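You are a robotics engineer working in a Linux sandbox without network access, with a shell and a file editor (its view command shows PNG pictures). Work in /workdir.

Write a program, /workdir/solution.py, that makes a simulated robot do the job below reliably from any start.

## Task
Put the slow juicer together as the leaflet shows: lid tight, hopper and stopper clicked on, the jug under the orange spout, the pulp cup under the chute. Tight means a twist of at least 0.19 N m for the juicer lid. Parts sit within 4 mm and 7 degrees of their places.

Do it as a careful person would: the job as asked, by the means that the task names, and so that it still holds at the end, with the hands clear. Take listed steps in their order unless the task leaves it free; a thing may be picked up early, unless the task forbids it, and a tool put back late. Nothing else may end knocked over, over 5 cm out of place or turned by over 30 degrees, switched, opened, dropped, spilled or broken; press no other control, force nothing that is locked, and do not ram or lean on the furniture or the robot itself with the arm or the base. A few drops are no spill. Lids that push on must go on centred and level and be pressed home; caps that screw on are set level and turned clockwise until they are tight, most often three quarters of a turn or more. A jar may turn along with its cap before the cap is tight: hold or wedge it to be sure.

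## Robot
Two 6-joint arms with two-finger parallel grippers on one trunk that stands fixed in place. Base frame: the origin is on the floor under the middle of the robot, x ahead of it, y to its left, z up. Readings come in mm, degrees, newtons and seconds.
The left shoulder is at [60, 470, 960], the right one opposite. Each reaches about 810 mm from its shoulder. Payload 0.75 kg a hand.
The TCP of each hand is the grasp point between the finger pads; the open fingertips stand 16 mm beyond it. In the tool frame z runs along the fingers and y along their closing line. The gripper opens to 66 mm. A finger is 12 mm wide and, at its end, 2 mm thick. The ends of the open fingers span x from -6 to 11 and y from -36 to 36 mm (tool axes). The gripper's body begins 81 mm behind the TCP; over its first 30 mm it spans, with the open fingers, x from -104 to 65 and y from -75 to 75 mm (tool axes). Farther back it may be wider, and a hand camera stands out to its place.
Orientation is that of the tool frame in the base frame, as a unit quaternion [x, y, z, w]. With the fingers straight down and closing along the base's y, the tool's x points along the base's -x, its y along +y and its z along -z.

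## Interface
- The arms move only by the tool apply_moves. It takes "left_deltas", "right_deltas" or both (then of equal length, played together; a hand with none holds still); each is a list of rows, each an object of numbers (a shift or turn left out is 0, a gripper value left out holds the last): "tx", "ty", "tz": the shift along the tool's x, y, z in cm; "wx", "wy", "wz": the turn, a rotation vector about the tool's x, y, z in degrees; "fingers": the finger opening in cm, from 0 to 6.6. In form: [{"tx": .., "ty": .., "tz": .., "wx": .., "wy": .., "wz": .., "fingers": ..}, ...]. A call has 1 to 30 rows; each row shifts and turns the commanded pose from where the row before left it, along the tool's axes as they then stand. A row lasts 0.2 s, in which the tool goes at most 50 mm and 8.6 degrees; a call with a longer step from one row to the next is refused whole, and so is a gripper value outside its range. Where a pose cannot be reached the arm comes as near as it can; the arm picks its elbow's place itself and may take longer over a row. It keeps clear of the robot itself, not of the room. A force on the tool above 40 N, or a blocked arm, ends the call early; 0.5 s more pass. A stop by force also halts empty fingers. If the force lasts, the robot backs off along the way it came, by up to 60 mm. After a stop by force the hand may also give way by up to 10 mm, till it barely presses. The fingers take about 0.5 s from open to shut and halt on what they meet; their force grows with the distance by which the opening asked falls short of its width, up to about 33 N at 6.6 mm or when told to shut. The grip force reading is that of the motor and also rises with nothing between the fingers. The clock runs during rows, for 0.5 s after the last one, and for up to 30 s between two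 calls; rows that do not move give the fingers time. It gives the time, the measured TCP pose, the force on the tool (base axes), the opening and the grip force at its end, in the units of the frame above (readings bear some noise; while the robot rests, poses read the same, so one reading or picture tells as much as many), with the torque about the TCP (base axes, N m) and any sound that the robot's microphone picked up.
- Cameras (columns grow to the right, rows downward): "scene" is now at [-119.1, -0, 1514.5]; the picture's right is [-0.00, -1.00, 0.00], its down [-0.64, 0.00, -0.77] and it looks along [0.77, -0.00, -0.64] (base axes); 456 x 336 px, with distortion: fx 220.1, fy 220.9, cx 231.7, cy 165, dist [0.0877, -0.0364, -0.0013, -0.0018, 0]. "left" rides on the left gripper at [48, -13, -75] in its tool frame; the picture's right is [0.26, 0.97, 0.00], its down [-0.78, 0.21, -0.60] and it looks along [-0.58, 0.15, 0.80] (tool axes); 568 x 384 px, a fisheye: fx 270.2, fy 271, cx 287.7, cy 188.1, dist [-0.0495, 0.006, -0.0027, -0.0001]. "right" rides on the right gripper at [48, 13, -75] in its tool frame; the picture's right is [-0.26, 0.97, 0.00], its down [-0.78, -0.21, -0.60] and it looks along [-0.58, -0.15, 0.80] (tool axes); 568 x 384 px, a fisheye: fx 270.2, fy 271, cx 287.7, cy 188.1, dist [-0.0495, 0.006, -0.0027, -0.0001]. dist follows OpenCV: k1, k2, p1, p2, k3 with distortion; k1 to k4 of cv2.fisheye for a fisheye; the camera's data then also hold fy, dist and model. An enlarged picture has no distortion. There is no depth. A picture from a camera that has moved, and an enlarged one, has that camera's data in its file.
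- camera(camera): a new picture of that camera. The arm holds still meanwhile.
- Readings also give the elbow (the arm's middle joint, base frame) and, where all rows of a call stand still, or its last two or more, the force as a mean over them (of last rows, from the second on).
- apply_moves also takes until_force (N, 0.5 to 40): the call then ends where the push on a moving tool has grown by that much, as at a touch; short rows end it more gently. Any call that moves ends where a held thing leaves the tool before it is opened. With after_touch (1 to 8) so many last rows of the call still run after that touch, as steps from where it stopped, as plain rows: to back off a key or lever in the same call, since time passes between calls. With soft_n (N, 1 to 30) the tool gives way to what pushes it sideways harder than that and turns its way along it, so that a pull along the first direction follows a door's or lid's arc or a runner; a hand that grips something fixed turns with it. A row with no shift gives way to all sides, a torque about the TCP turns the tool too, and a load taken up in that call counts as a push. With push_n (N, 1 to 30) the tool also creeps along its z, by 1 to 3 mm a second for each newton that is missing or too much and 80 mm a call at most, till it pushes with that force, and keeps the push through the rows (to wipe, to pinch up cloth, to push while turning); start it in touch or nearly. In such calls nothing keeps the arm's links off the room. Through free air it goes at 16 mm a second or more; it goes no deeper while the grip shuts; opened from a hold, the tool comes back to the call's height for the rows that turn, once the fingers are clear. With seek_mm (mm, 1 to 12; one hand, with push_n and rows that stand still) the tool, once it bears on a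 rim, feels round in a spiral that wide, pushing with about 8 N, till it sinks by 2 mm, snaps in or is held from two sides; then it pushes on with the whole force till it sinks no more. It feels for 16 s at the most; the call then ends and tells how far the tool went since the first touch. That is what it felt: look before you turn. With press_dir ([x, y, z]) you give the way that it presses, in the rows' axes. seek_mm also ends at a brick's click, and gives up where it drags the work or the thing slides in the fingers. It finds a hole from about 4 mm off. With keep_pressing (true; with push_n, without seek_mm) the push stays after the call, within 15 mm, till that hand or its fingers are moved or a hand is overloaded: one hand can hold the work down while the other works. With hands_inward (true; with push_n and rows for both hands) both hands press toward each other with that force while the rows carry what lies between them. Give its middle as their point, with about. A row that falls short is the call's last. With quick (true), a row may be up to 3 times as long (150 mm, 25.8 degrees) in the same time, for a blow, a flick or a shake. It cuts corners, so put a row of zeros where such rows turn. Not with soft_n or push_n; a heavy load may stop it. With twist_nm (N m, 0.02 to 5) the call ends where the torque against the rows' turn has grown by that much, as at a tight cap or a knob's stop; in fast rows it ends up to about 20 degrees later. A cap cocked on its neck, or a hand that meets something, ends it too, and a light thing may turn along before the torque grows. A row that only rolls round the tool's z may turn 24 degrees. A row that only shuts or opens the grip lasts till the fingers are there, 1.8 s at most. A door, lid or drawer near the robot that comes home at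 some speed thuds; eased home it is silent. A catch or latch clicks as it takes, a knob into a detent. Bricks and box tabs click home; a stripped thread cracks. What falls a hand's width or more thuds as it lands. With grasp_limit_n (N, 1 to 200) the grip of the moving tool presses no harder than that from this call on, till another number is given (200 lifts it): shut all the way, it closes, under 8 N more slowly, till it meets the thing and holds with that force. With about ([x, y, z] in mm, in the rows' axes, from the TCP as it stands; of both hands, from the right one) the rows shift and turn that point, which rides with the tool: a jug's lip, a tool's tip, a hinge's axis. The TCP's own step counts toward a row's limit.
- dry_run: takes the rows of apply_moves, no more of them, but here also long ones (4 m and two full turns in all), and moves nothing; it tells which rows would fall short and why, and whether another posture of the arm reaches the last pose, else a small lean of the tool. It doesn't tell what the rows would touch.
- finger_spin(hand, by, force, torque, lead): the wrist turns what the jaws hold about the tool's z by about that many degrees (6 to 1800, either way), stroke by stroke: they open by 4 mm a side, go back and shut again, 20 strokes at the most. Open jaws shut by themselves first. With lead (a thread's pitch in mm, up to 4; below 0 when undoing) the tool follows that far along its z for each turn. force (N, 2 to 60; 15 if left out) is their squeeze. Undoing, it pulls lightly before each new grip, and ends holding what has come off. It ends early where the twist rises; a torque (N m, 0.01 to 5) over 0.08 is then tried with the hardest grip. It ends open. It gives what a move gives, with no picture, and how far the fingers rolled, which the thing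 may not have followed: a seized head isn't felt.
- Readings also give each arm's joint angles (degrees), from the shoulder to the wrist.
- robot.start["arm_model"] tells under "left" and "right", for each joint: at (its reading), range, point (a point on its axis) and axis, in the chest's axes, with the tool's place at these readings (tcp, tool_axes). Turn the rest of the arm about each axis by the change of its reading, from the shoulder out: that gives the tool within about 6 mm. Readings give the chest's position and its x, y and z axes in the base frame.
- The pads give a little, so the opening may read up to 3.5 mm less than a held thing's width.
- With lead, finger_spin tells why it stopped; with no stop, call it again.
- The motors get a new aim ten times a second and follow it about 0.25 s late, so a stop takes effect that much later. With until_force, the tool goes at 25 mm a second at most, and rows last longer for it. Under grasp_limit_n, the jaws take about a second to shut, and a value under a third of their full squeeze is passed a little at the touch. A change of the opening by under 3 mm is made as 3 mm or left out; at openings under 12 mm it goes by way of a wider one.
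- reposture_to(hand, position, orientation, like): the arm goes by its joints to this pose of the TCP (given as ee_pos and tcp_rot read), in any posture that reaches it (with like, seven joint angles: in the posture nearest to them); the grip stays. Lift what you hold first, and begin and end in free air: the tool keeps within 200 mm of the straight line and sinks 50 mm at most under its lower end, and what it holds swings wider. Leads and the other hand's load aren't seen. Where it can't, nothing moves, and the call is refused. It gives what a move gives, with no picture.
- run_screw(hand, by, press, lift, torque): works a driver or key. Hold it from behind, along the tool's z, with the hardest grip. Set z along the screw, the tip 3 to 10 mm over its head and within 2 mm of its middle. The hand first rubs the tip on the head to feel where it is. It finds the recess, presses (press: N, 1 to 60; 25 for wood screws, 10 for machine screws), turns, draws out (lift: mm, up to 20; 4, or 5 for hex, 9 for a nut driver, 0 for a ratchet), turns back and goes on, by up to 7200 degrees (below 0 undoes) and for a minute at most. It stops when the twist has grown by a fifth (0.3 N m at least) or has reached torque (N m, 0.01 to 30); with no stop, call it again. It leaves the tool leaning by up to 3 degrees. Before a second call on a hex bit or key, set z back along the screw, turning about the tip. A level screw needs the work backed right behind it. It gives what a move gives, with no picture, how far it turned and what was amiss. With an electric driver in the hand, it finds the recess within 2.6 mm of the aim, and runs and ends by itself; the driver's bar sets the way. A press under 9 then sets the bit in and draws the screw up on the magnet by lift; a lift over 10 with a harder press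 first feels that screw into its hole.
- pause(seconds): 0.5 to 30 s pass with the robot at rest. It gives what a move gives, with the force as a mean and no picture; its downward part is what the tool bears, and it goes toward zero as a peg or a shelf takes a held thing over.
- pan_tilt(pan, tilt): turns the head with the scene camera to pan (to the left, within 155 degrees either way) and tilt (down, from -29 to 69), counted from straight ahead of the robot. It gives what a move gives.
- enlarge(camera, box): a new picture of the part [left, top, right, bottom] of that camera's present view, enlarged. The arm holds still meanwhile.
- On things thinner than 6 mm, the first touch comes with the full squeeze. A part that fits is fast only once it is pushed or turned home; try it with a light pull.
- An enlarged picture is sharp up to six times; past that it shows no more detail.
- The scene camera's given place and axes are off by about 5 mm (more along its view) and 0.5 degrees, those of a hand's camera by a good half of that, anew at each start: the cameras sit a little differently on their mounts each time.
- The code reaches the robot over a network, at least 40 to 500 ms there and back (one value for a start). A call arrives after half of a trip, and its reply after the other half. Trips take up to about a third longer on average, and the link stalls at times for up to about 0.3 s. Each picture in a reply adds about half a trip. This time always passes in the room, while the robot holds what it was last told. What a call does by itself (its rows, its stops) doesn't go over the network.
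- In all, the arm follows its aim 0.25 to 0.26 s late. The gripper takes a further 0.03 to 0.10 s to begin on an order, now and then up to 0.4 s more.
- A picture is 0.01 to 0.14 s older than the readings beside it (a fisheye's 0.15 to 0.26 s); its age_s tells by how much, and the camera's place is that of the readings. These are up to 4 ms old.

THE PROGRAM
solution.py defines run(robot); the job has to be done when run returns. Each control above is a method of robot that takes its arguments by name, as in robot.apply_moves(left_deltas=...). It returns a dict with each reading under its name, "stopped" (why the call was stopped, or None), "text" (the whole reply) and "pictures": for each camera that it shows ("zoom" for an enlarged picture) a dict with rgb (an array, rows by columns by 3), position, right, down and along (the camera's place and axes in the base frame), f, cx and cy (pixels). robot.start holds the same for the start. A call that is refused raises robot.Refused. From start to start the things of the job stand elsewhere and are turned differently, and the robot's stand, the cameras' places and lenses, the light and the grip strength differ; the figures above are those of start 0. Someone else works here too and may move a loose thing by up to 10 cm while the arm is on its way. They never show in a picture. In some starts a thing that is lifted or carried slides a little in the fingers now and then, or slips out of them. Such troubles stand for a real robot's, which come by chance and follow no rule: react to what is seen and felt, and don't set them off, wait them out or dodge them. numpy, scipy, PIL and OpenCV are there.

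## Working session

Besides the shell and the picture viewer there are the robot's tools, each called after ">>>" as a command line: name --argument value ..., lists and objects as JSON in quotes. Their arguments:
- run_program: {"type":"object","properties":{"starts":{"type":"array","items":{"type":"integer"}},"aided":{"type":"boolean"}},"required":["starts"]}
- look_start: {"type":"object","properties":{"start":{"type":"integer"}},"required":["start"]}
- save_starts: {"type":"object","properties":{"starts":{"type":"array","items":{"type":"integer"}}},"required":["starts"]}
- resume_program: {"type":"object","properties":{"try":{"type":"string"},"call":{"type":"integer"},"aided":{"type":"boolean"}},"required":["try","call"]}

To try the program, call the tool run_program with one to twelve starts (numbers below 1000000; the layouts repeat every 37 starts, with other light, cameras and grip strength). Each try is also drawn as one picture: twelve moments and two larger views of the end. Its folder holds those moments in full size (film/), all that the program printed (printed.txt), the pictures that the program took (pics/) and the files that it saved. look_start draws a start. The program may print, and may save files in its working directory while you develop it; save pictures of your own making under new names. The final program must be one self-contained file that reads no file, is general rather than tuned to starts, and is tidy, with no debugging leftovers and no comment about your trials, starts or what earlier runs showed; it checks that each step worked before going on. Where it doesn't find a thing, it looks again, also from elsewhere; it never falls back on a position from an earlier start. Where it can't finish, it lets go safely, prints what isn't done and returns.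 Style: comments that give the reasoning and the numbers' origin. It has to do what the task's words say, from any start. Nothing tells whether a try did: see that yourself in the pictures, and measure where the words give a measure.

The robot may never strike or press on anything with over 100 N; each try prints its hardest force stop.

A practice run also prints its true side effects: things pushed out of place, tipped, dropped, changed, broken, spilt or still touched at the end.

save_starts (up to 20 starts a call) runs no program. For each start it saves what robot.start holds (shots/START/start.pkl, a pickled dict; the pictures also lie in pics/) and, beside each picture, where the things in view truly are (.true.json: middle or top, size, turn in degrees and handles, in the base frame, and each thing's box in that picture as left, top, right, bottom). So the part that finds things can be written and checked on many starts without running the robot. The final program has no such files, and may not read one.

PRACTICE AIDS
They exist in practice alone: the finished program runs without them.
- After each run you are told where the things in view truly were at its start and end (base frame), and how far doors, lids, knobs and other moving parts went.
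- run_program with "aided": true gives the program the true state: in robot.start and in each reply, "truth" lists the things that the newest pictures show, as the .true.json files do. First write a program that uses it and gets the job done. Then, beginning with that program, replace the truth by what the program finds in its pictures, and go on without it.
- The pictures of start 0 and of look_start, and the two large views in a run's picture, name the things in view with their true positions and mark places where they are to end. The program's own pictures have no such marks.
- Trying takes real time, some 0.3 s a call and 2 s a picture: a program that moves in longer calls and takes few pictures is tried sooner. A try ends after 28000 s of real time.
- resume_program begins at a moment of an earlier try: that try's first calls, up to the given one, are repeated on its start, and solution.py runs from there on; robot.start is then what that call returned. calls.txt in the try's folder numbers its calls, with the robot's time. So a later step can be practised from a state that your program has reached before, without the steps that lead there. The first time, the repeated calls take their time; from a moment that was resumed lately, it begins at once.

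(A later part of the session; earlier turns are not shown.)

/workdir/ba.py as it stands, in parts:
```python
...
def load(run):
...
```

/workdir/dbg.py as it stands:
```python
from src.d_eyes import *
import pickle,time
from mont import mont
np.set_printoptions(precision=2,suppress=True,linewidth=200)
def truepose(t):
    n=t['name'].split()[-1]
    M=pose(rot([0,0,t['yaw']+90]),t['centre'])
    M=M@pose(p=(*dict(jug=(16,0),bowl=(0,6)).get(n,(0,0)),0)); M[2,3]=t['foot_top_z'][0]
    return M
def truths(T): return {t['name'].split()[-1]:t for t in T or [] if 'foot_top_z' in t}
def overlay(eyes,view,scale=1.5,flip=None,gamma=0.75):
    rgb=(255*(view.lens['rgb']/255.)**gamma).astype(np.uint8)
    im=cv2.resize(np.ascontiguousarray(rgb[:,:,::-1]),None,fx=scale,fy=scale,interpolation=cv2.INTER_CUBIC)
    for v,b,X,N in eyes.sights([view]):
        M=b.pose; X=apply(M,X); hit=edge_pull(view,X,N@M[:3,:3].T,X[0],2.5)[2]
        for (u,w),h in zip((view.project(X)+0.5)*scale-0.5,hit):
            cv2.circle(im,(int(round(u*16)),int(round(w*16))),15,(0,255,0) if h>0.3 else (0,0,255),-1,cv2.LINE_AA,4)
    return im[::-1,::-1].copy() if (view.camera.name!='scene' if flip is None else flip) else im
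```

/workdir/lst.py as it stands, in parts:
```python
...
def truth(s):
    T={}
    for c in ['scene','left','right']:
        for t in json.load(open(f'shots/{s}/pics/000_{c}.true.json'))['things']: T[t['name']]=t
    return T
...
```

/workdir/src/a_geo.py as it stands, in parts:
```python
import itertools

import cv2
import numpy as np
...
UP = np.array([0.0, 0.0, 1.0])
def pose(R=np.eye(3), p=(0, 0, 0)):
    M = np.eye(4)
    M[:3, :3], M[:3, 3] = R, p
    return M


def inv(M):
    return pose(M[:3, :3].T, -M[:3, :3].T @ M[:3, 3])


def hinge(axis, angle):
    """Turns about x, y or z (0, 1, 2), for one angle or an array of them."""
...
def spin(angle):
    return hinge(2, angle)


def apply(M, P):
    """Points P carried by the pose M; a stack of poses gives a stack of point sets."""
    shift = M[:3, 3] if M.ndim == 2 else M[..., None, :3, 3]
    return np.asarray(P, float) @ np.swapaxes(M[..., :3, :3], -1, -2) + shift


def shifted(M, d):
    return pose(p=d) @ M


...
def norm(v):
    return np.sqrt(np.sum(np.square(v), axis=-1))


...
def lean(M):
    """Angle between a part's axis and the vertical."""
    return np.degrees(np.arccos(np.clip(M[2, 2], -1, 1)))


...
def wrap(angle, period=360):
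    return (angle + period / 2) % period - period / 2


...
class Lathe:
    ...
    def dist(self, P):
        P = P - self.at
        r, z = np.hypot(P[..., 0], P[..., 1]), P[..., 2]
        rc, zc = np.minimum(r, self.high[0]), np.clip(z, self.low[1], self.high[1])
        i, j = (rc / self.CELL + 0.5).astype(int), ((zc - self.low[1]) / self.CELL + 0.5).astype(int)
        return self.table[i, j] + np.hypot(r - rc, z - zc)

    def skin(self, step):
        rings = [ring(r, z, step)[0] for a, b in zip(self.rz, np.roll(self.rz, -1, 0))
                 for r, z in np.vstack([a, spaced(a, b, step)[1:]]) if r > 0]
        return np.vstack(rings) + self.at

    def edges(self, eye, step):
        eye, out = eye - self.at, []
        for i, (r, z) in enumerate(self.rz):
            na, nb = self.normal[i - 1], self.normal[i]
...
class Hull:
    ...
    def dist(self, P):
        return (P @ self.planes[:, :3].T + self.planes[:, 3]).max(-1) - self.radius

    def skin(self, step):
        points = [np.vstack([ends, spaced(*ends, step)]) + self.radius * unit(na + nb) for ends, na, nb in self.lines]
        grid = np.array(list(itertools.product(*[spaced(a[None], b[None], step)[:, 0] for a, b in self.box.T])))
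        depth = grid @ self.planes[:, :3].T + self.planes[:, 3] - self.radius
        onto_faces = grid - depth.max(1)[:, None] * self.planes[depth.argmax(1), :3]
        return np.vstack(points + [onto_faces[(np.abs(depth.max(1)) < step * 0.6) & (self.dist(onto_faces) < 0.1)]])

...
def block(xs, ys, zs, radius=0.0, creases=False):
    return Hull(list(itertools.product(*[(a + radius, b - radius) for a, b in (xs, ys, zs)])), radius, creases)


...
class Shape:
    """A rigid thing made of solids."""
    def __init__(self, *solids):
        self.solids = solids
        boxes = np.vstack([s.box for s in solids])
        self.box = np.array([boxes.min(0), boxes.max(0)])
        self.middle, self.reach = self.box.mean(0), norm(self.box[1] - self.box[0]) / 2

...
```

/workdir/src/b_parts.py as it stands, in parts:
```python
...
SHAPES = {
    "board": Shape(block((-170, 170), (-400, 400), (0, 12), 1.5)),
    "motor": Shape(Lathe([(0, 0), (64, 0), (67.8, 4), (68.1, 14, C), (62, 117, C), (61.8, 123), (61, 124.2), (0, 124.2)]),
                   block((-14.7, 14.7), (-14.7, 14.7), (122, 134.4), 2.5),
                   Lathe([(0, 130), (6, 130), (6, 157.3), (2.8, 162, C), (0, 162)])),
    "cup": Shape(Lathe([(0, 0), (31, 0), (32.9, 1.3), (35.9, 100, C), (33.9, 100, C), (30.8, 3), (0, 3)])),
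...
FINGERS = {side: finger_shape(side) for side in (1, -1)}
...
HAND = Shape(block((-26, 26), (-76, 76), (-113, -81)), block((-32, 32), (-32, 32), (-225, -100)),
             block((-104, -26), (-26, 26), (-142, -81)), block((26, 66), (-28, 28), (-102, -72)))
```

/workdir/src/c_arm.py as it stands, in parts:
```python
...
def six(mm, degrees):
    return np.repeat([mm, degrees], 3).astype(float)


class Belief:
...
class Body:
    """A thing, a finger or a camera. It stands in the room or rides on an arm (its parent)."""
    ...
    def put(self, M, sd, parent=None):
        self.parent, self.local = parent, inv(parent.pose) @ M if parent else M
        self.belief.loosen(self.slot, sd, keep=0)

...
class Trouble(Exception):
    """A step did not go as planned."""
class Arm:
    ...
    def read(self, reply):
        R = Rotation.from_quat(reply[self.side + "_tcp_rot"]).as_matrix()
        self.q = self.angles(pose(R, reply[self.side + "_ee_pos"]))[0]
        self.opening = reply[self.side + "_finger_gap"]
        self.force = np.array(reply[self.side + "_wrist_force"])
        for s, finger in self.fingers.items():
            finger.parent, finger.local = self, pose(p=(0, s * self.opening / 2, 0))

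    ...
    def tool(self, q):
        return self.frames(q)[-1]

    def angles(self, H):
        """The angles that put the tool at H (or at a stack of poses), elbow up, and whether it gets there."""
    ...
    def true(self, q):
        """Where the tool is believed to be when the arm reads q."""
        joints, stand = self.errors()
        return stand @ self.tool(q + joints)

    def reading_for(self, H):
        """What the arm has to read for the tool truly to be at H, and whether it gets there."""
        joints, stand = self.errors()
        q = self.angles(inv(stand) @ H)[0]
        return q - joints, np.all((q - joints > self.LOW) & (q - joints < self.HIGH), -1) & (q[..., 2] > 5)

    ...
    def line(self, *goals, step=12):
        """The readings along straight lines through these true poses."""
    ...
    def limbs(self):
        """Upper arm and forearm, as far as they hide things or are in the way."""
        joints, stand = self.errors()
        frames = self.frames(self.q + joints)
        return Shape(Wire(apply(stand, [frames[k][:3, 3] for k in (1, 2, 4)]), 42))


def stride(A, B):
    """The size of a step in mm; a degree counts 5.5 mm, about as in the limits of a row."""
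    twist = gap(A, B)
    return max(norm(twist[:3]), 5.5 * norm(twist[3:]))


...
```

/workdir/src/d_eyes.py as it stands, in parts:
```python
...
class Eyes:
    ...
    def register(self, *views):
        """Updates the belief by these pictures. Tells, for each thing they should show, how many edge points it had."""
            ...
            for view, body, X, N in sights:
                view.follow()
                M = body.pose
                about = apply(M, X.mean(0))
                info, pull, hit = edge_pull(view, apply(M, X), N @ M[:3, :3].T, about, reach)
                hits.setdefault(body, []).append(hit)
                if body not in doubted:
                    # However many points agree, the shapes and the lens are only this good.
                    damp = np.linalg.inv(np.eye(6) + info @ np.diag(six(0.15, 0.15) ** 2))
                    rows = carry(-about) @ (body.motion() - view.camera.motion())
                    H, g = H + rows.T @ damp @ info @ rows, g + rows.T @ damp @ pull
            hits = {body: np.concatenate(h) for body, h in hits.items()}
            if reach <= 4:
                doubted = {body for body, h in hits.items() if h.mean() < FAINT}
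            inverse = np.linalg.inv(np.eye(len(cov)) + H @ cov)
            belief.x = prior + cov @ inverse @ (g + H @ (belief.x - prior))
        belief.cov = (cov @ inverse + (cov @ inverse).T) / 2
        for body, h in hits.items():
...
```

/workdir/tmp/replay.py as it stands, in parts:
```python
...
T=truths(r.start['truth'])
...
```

View /workdir/tmp/a.png

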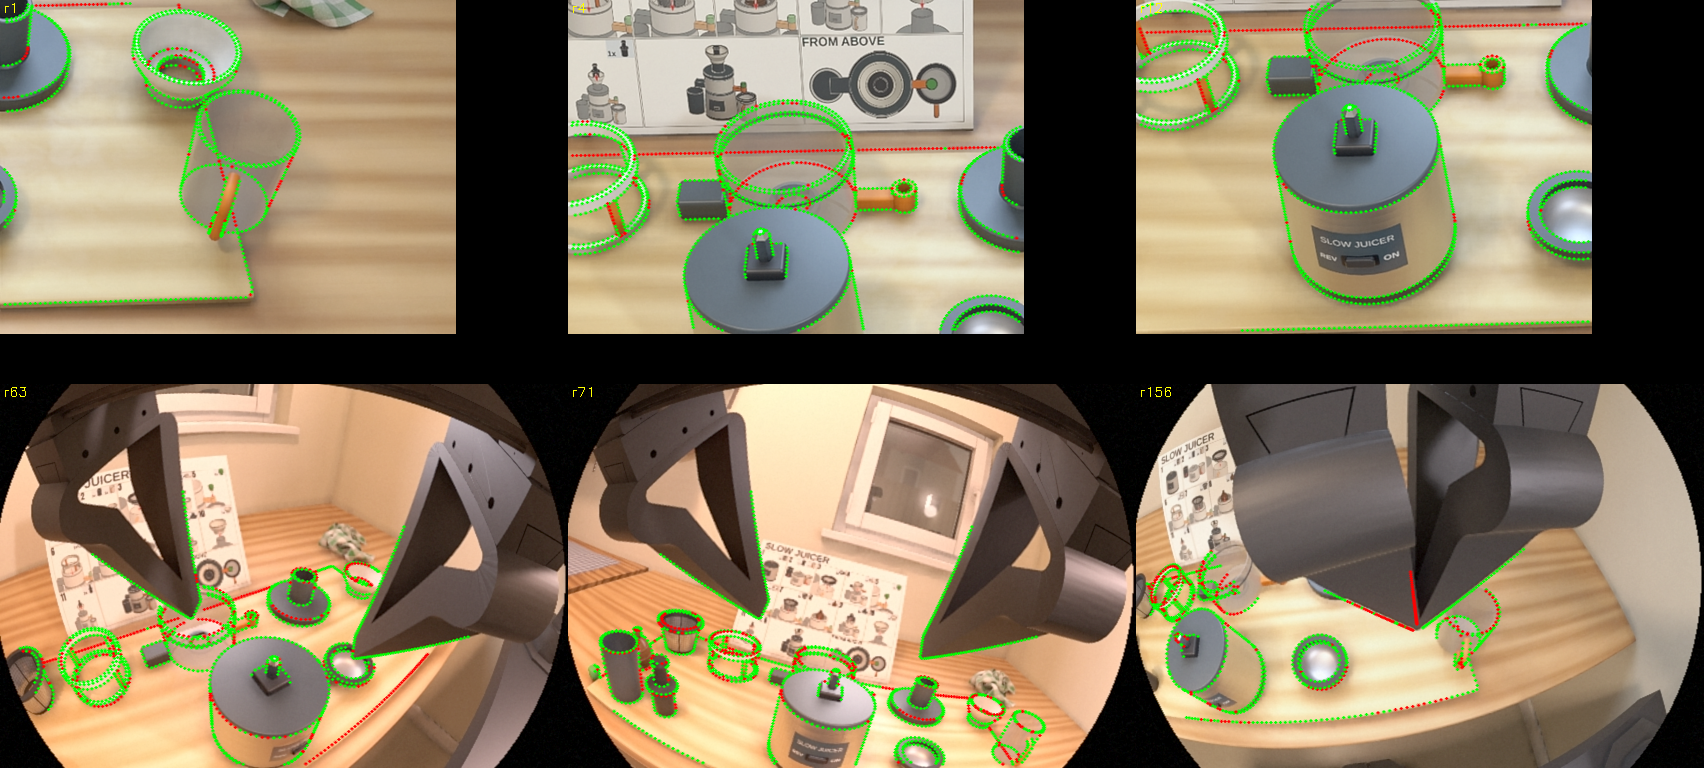

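```bash
cd /workdir
python3 - <<'EOF'
s=open('src/b_parts.py').read()
s=s.replace('block((-170, 170), (-400, 400), (0, 12), 1.5)','block((-170, 170), (-400, 400), (0, 12), 1.5, creases=True)')
s+='''
# The leaflet stands behind the board; this is the room kept free for it, in the board's frame.
LEAFLET = Shape(block((250, 420), (-260, 300), (0, 290)))


@dataclass
class Part:
    """How a part is held and where it belongs."""

    base: str        # the thing that it goes onto or beside
    seat: tuple      # where its foot belongs, in the frame of that thing
    lead: float      # how far it goes down from the first rim that it must pass
    radius: float    # it is pinched by its wall at this radius (0: it is taken round its middle) ...
    height: float    # ... and height,
    width: float     # where it is this thick
    taper: float = 0.0   # and leans outward by so many degrees
    period: float = 0.0  # after how many degrees it looks the same again (0: it is round)
    drop: float = 0.0    # how far it may be let fall where the fingers cannot follow it


# In the leaflet's order. The places of the cup and the jug are scaled from its view from above.
PARTS = {
    "cup": Part("motor", (0, 110, 0), 10, 34.6, 88, 2, taper=1.8),
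    "jug": Part("motor", (0, -114, 0), 10, 38.7, 80, 2.2, taper=2.1, period=360),
    "sieve": Part("jug", (0, 0, 71.5), 21, 37.4, 26, 10),
    "bowl": Part("motor", (0, 0, 124.2), 38, 58.3, 69, 3.7, period=360),
    "stopper": Part("bowl", (0, -105, 10.3), 12, 0, 21, 24),
    "cage": Part("bowl", (0, 0, 6), 72, 52.6, 58, 4.5, period=180, drop=30),
    "strainer": Part("bowl", (0, 0, 6), 72, 50.2, 66, 8.7, drop=24),
    "auger": Part("bowl", (0, 0, 10.2), 68, 0, 68, 16.7),
    "lid": Part("bowl", (0, 0, 65), 22, 0, 50, 48.5),
    "hopper": Part("lid", (0, 0, 60), 14, 45.6, 44, 3.3),
    "pusher": Part("hopper", (0, 0, -35), 85, 0, 92, 29.8),
}
'''
open('src/b_parts.py','w').write(s)
s=open('src/a_geo.py').read()
s=s.replace("import itertools\n","import itertools\nfrom dataclasses import dataclass\n")
s=s.replace('''    def skin(self, step):
        return np.vstack([s.skin(step) for s in self.solids])
''','''    def skin(self, step):
        """Points on the surface, about one to each cube of this size."""
        if step not in self.skins:
            P = np.vstack([s.skin(step) for s in self.solids])
            P = P[np.argsort(-norm(P - self.middle))]
            self.skins[step] = P[np.unique(np.round(P / step), axis=0, return_index=True)[1]]
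        return self.skins[step]
''').replace('''        self.solids = solids
        boxes''','''        self.solids, self.skins = solids, {}
        boxes''')
open('src/a_geo.py','w').write(s)
s=open('src/d_eyes.py').read()
s=s.replace('''                    damp = np.linalg.inv(np.eye(6) + info @ np.diag(six(0.15, 0.15) ** 2))
''','''                    slop = six(1.5, 0.3) if body.name == "board" else six(0.15, 0.15)
                    damp = np.linalg.inv(np.eye(6) + info @ np.diag(slop ** 2))
''')
open('src/d_eyes.py','w').write(s)
EOF
cat > src/e_plan.py <<'EOF'
from src.d_eyes import *
# ----------------------------------------------------------------------------
# Planning: clearance, ways through the air, and how to take and set down a part.
# ----------------------------------------------------------------------------

PAD = np.array([2.0, 0, 10])  # the middle of the fingers' contact, in the tool frame
TURNS = np.arange(0, 360, 15)


def hand_points(opening):
    return np.vstack([HAND.skin(14)] + [FINGERS[s].skin(5) + (0, s * opening / 2, 0) for s in FINGERS])


def strain(q):
    """How awkward a posture is: a stretched elbow jerks, and joints near their ends leave no room to correct."""
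    over = np.maximum(np.array([-140, -50, 50, -40, 35, -140]) - q, 0) + np.maximum(q - [140, 65, 140, 40, 105, 140], 0)
    return np.sum((over / [15, 10, 16, 45, 15, 18]) ** 2, -1) + (q[..., 3] / 70) ** 2


@dataclass
class Transfer:
    """One way to take a part and set it down."""

    arm: Arm
    grasp: np.ndarray   # the tool in the part's frame
    goal: np.ndarray    # the part's pose at the end
    drop: float         # how far above that it is let go
    cost: float


class Planner:
    def __init__(self, arms, things):
        self.arms, self.things = arms, things

    def obstacles(self, arm, skip=()):
        out = [(b.shape, b.pose) for b in self.things.values() if b.known and b.parent is not arm and b.name not in skip]
        for other in self.arms:
            if other is not arm:
                out += [(HAND, other.pose), (other.limbs(), np.eye(4))] + [(f.shape, f.pose) for f in other.fingers.values()]
        return out + [(LEAFLET, self.things["board"].pose)]

    def room(self, P, obstacles, most=40):
        """The least distance of each set of points (sets, n, 3) from the table and the obstacles, up to `most`."""
        least = np.minimum(P[..., 2] - self.things["board"].pose[2, 3], most)
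        for shape, M in obstacles:
            Q = apply(inv(M), P.reshape(-1, 3)).reshape(P.shape)
            near = np.all((Q > shape.box[0] - most) & (Q < shape.box[1] + most), -1)
            if near.any():
                least[near] = np.minimum(least[near], shape.dist(Q[near]))
        return least.min(-1)

    def clearance(self, arm, q, points, obstacles):
        """The same for the forearm and for points that ride on the tool, at each of a stack of readings."""
        frames = arm.frames(q)
        forearm = apply(frames[2], np.linspace(0, arm.links[1], 8)[:, None] * UP)
        return np.minimum(self.room(apply(arm.true(q), points), obstacles), self.room(forearm, obstacles, 85) - 45)

    def route(self, arm, goal):
        """A way to the readings `goal`: up, across and down, as low as keeps 25 mm from everything."""
        points, obstacles = hand_points(arm.opening)[::2], self.obstacles(arm)
        if arm.held:
            points = np.vstack([points, apply(arm.held.relative, arm.held.shape.skin(9))])
        ends = self.clearance(arm, np.array([arm.q, goal]), points, obstacles)

        def raised(q, mm):
            H = arm.true(q)
            straight, fine = arm.reading_for(shifted(H, mm * UP))
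            swing = np.degrees(mm / max(norm(H[:2, 3] - arm.shoulder[:2]), 250))
            return straight if fine and straight[2] > 30 else np.clip(q + [0, -swing, 0, 0, swing, 0], arm.LOW, arm.HIGH)

        best, lifts = None, (0, 30, 60, 100, 150, 210)
        for a, b in sorted(itertools.product(lifts, lifts), key=sum):
            if best and best[0] < 0.25 * (a + b):
                break
            corners = [arm.q, raised(arm.q, a / 2), raised(arm.q, a), raised(goal, b), raised(goal, b / 2), goal]
            q = np.vstack([np.linspace(u, v, int(stride(arm.tool(u), arm.tool(v)) / 18) + 2)[1:]
                           for u, v in zip(corners, corners[1:])])
            place = arm.tool(np.vstack([arm.q, q]))[:, :3, 3]
            gone = np.cumsum(norm(np.diff(place, axis=0)))
            wanted = np.minimum(np.minimum(ends[0] + 0.2 * gone, ends[1] + 0.2 * (gone[-1] - gone)), 25)
            free = self.clearance(arm, q, points, obstacles)
            cost = 0.25 * (a + b) + 12 * np.maximum(wanted - free, 0).max()
            if np.all(free > 0.5 * wanted - 2) and (best is None or cost < best[0]):
                best = cost, corners[1:]
        if best is None:
            raise Trouble(f"no free way for the {arm.side} hand")
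        return best[1]

    @staticmethod
    def holds(part):
        """Tool poses in the part's frame (variant, turn round its axis), and what speaks against each variant.

        The fingers close across the wall or the axis; the hand may pitch about that line. Pitched forward, its
        camera looks in under the part and the arm reaches farther.
        """
        pitches = np.arange(-70, 71, 10) if part.radius else np.arange(-100, 101, 10)
        variants = [(side, pitch) for side in ((1, -1) if part.radius else (1,)) for pitch in pitches]
        poses = [pose(p=(0, side * part.radius, part.height)) @ hinge(0, -side * part.taper) @ hinge(1, 180 - pitch)
                 @ pose(p=-PAD) for side, pitch in variants]
        return spin(TURNS) @ np.array(poses)[:, None], np.array([((pitch - 20) / 30) ** 2 for _, pitch in variants])

    @staticmethod
    def way_in(M):
        """A standing or leaning part is come at along its axis, a lying one from above."""
        return M[:3, 2] if lean(M) < 40 else UP

    def transfer(self, arm, name, start, goal, seated):
        """The best way for this arm to bring a part from the pose start to the pose goal, or None.

        A round part may be turned freely on the way, and so may any that is not to be seated.
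        """
        part, shape = PARTS[name], SHAPES[name]
        holds, awkward = self.holds(part)
        lead, others = part.lead if seated else 0, self.obstacles(arm, skip=[name])
        rises = (np.array([0, 12, 30, 55]), np.array([0, lead / 3, lead * 2 / 3, lead + 15]))
        readings, costs = [], []
        for M, rise in zip((start, goal), rises):
            q, fine = arm.reading_for(np.array([shifted(M @ holds, r * self.way_in(M)) for r in rise]))
            readings.append(q)
            costs.append(np.where(fine.all(0), (strain(q[0]) + strain(q[-1])) / 2, np.inf))
        steps = np.arange(len(TURNS))
        turned = wrap(TURNS[None] - TURNS[:, None], part.period or 1)
        fixed = (seated and part.period) or lean(goal) > 40
        keyed = np.where(turned == 0, 0, np.inf) if fixed and part.period else np.zeros(turned.shape)
        total = awkward[:, None, None] + costs[0][:, :, None] + costs[1][:, None, :] + keyed
        total += (np.abs(readings[0][0][:, :, None, 5] - readings[1][0][:, None, :, 5]) / 150) ** 2
        taking, leaving = hand_points(min(part.width + 24, 66)), hand_points(part.width + 10)
        fingers_off = hand_points(part.width + 24)

        @functools.cache
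        def tightness(end, variant, turn):
            """The cost of want of room at one end, and the height at which the part is let go."""
            q, hold = readings[end][:, variant, turn], holds[variant, turn]
            if shape.dist(apply(hold, fingers_off)).min() < 2:
                return np.inf, 0
            for drop in np.arange(0, (part.drop if end and seated else 0) + 1, 2.0):
                if drop:
                    q = np.vstack([arm.reading_for(shifted(goal @ hold, drop * UP))[0], q[2:]])[[0, -2, -1]]
                free = self.clearance(arm, q, leaving if end else taking, others).min()
                if free > 1.5:
                    return (max(10 - free, 0) / 4) ** 2 * (drop == 0) + drop / 4, drop
            return np.inf, 0

        best = None
        for k in np.argsort(total, axis=None):
            variant, a, b = np.unravel_index(k, total.shape)
            cost = total[variant, a, b]
            if cost >= (best.cost if best else 1e3):
                break
            if np.isfinite(tightness(0, variant, a)[0]):
                cost += tightness(0, variant, a)[0] + tightness(1, variant, b)[0]
                if cost < (best.cost if best else 1e3):
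                    best = Transfer(arm, holds[variant, a], goal @ spin(TURNS[b] - TURNS[a]), tightness(1, variant, b)[1], cost)
        return best
EOF
sed -i 's/^import itertools$/import functools\nimport itertools/' src/a_geo.py
cat > tmp/plan.py <<'EOF'
import sys; sys.path.insert(0,'/workdir')
from dbg import *
from src.e_plan import *
import lst
class R: pass
for s in map(int,sys.argv[1:]):
    r=R(); r.start=pickle.load(open(f'/workdir/shots/{s}/start.pkl','rb')); B=Belief(); arms=[Arm(r,h,B) for h in ('left','right')]
    things={n:Body(B,n,sh) for n,sh in SHAPES.items()}; T=truths(lst.truth(s).values())
    for n in T:
        if n in things: things[n].put(truepose(T[n]),six(0,0))
    things['board'].put(things['motor'].pose@pose(p=(85,0,-12)),six(0,0))
    for a in arms: a.q=a.angles(pose(p=(250,560*np.sign(a.shoulder[1]),1080))@hinge(1,170))[0]
    P=Planner(arms,things); print(s,things['motor'].pose[:2,3])
    for n,p in PARTS.items():
        t0=time.time(); goal=things[p.base].pose@pose(p=p.seat); out=''
        for a in arms:
            t=P.transfer(a,n,things[n].pose,goal,True)
            if t:
                q0=a.reading_for(things[n].pose@t.grasp)[0]; q1=a.reading_for(t.goal@t.grasp)[0]
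                out+=' %s c%.1f drop%d pitch %d %s %s'%(a.side[0],t.cost,t.drop,np.degrees(np.arctan2(t.grasp[2,0]*-1,-t.grasp[2,2])),q0.round().astype(int),q1.round().astype(int))
        print('  %-9s%.1fs'%(n,time.time()-t0),out); things[n].put(goal,six(0,0))
EOF
OMP_NUM_THREADS=1 python3 tmp/plan.py 0 1 2 5 6 16
```

```text
0 [421. -30.]
  cup      0.0s  l c0.0 drop0 pitch 20 [-33  32  93  -1  34   8] [-50  40  80  -3  40  12]
  jug      0.0s  r c0.4 drop0 pitch 20 [  12   42   78   15   74 -135] [ 32  41  80  21  47 -55]
  sieve    1.8s  r c0.7 drop0 pitch 29 [  23   54   71   23   76 -140] [  30   52   59   21   91 -139]
  bowl     0.1s  l c2.5 drop0 pitch 50 [-44  70  41  46  32 -61] [-61  37  76  55  42 -81] r c0.9 drop0 pitch 40 [36 66 43 -7 31 10] [ 50  29  84 -25  31  37]
  stopper  1.3s 
  cage     6.1s  l c6.8 drop26 pitch 29 [-23  56  60  -6  34  11] [-54  43  59  15  52 -30]
  strainer 4.5s  l c4.8 drop18 pitch 29 [-16  55  61  -5  35   9] [-55  43  57 -12  53  25]
  auger    0.0s  l c1.1 drop0 pitch 40 [ -21   62   53   29   94 -137] [-60  42  60  27  45 -44]
  lid      0.0s  r c0.2 drop0 pitch 20 [23 52 67 -5 41 12] [51 41 49 -2 71  7]
  hopper   0.0s  r c0.3 drop0 pitch 29 [ -2  53  70  19  30 -33] [46 32 55 -1 63  1]
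  pusher   0.0s  l c2.3 drop0 pitch 50 [ -28   50   78   33   92 -146] [-57  32  62  15  38 -20]
1 [421. 120.]
  cup      0.1s  l c0.1 drop0 pitch 20 [  -9   32   94   16   69 -136] [ -35   50   62   11   85 -143]
  jug      0.0s  r c0.1 drop0 pitch 20 [ 19  27 104  16  31 -30] [ 47  56  53   8  52 -16]
  sieve    1.5s  l c4.3 drop0 pitch 29 [-64  74  31  26  56 -57] [-58  47  69  11  35 -20] r c0.4 drop0 pitch 20 [ 44  53  71   8  37 -19] [ 48  54  53   5  54 -14]
  bowl     0.0s  l c0.1 drop0 pitch 29 [-27  59  52  -3  39   5] [-39  21  91   8  39 -14]
  stopper  1.0s  l c2.3 drop0 pitch 9 [ 17  32 114 -15  39 121] [-50  55  39  -4  78  25]
  cage     17.7s  l c6.0 drop22 pitch 0 [-12  55  56   0  69 -42] [-42  32  71   0  77 -72]
  strainer 13.5s  l c3.9 drop14 pitch 0 [-5 49 66  0 65 55] [-47  33  68   0  80  58]
  auger    0.0s  l c0.1 drop0 pitch 9 [ 3 31 98  0 41  1] [-44  34  65   0  71   1]
  lid      0.0s  r c2.5 drop0 pitch 50 [ 24  67  50  59  44 -89] [58 50 45  3 35 -3]
  hopper   0.0s  r c3.0 drop0 pitch 50 [   5   65   56   47   83 -125] [ 58  48  38  18  47 -23]
  pusher   0.0s  l c0.8 drop0 pitch 29 [ -3  17 120 -47  36  97] [-40  20  70 -11  62  23]
2 [471. -80.]
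  cup      0.0s  l c0.2 drop0 pitch 20 [-34  18 117  15  28 -29] [-52  55  53   5  52  -9]
  jug      0.0s  r c0.3 drop0 pitch 20 [   0   37   87   14   72 -138] [ 24  49  66  22  60 -76]
  sieve    1.7s  r c0.5 drop0 pitch 20 [  18   46   83   18   64 -135] [  25   51   59   13   86 -142]
  bowl     0.0s  r c1.3 drop0 pitch 40 [ 32  67  40 -19  35  29] [ 45  28  85 -33  36  52]
  stopper  0.2s 
  cage     1.1s  l c8.7 drop26 pitch 50 [-26  66  51 -57  35  79] [-57  50  55  -6  25   7]
  strainer 0.9s  l c6.6 drop18 pitch 50 [  0  65  51 -52  77 113] [-52  49  56 -34  33  45]
  auger    0.0s  l c2.4 drop0 pitch 50 [-19  62  55 -55  70 110] [-51  50  51 -14  29  18]
  lid      0.0s  r c0.1 drop0 pitch 20 [19 58 56 -2 47  5] [43 40 50  1 70 -2]
  hopper   0.0s  r c0.2 drop0 pitch 29 [ 6 54 68 -4 29  7] [49 33 55 -2 63  4]
  pusher   0.0s  l c4.9 drop0 pitch 60 [-22  63  56 -53  93 126] [-51  43  50 -17  29  19] r c1.7 drop0 pitch 50 [ 63  66  44 -33  25  42] [ 49  22  76 -25  36  33]
5 [471.  70.]
  cup      0.0s  l c0.0 drop0 pitch 20 [-12  33  93   2  34   0] [-39  36  88  -1  36   7]
  jug      0.0s  r c0.7 drop0 pitch 20 [ 27  47  70 -15  78 131] [51 53 58 -5 49  9]
  sieve    0.6s  l c0.7 drop0 pitch 29 [-60  66  47 -10  38  19] [-54  59  47  -5  45   9] r c0.5 drop0 pitch 20 [ 40  46  85  14  32 -32] [ 40  54  52   8  55 -23]
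  bowl     0.0s  l c1.3 drop0 pitch 40 [-32  67  40  19  35 -29] [-46  30  83  34  37 -53]
  stopper  1.0s  l c6.6 drop0 pitch 50 [ 26  49  99 -52  66 148] [-64  62  39  50  63 -81]
  cage     8.9s  l c6.1 drop24 pitch 20 [-16  60  50   7  51 -20] [-46  39  62  16  66 -50]
  strainer 7.0s  l c4.1 drop16 pitch 20 [  0  56  55   9  50 -25] [-43  39  60  10  64 -31]
  auger    0.1s  l c0.4 drop0 pitch 20 [-20  40  85   4  35 -10] [-44  42  54   0  64   1]
  lid      0.1s  r c2.0 drop0 pitch 50 [ 20  67  51  59  35 -82] [ 51  47  50  13  34 -17]
  hopper   0.1s  r c2.4 drop0 pitch 50 [  -7   65   58   48   81 -126] [ 51  44  44  25  47 -34]
  pusher   0.1s  l c1.7 drop0 pitch 40 [ -29   37   93   34   77 -138] [-48  28  62  15  52 -24]
6 [371. 120.]
  cup      0.1s  l c0.1 drop0 pitch 20 [ -26   23  109   17   63 -134] [ -41   42   76   14   77 -136]
  jug      0.1s  r c0.9 drop0 pitch 9 [  39   38   83    5   68 -143] [ 52  56  52   4  63 -10]
  sieve    1.8s  l c0.5 drop0 pitch 20 [-69  59  58  12  46 -33] [-62  47  66   8  48 -21] r c0.5 drop0 pitch 20 [ 50  46  83  16  34 -39] [ 50  50  60  10  52 -30]
  bowl     0.0s  l c0.0 drop0 pitch 20 [-29  55  56   0  48   1] [-43  20  90   6  51 -16]
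  stopper  0.6s  l c0.7 drop0 pitch 9 [  6  34 105  -5  31  20] [-54  47  53  -4  71  22]
  cage     26.7s  l c6.0 drop22 pitch 0 [-12  56  55   0  69  18] [-42  32  70   0  78 -12]
  strainer 20.2s  l c3.9 drop14 pitch 0 [-3 53 58  0 69 31] [-53  28  74   0  77  37]
  auger    0.0s  l c0.1 drop0 pitch 9 [-14  25 108   2  37  -7] [-49  27  75   1  67  -4]
  lid      0.0s  r c2.0 drop0 pitch 40 [ 46  59  62 -47  40  78] [63 50 40 -2 50  4]
  hopper   0.0s  r c2.0 drop0 pitch 50 [ 42  66  54 -39  93 134] [ 63  41  50 -20  42  27]
  pusher   0.0s  l c0.5 drop0 pitch 20 [  6   7 133  29  29 -68] [-52  20  68   8  74 -22]
16 [421. -30.]
  cup      0.0s  l c0.1 drop0 pitch 9 [-34  13 120  -1  36  14] [-51  45  69   0  55   9]
  jug      0.1s  r c1.1 drop0 pitch 9 [ 12  31  96  -7  62 136] [ 46  38  84   0  48 -14]
  sieve    1.7s  r c0.5 drop0 pitch 20 [  30   43   90   18   61 -138] [  33   47   66   15   81 -136]
  bowl     0.0s  l c2.5 drop0 pitch 50 [-44  69  41  46  32 -61] [-61  37  76  55  42 -81] r c0.9 drop0 pitch 40 [36 66 43 -7 31 10] [ 50  29  84 -25  31  37]
  stopper  1.8s 
  cage     5.0s  l c6.8 drop26 pitch 29 [-23  56  60  -6  34  11] [-54  43  59  15  52 -30]
  strainer 3.5s  l c4.8 drop18 pitch 29 [-15  60  55  -9  36  17] [-55  43  57 -12  53  25]
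  auger    0.0s  l c1.0 drop0 pitch 29 [-27  37  94 -36  28  61] [-53  45  52  -4  54   9]
  lid      0.0s  r c0.2 drop0 pitch 20 [23 55 61 -4 44 11] [51 41 49 -2 71  7]
  hopper   0.0s  r c0.2 drop0 pitch 29 [  3  54  68  15  30 -27] [46 32 55 -1 63  1]
  pusher   0.1s  l c2.2 drop0 pitch 50 [-24  54  66 -34  97 141] [-52  31  63 -10  37  13] r c4.3 drop0 pitch 50 [ 68  74  27 -22  32  29] [ 53  22  77 -11  32  15]
```

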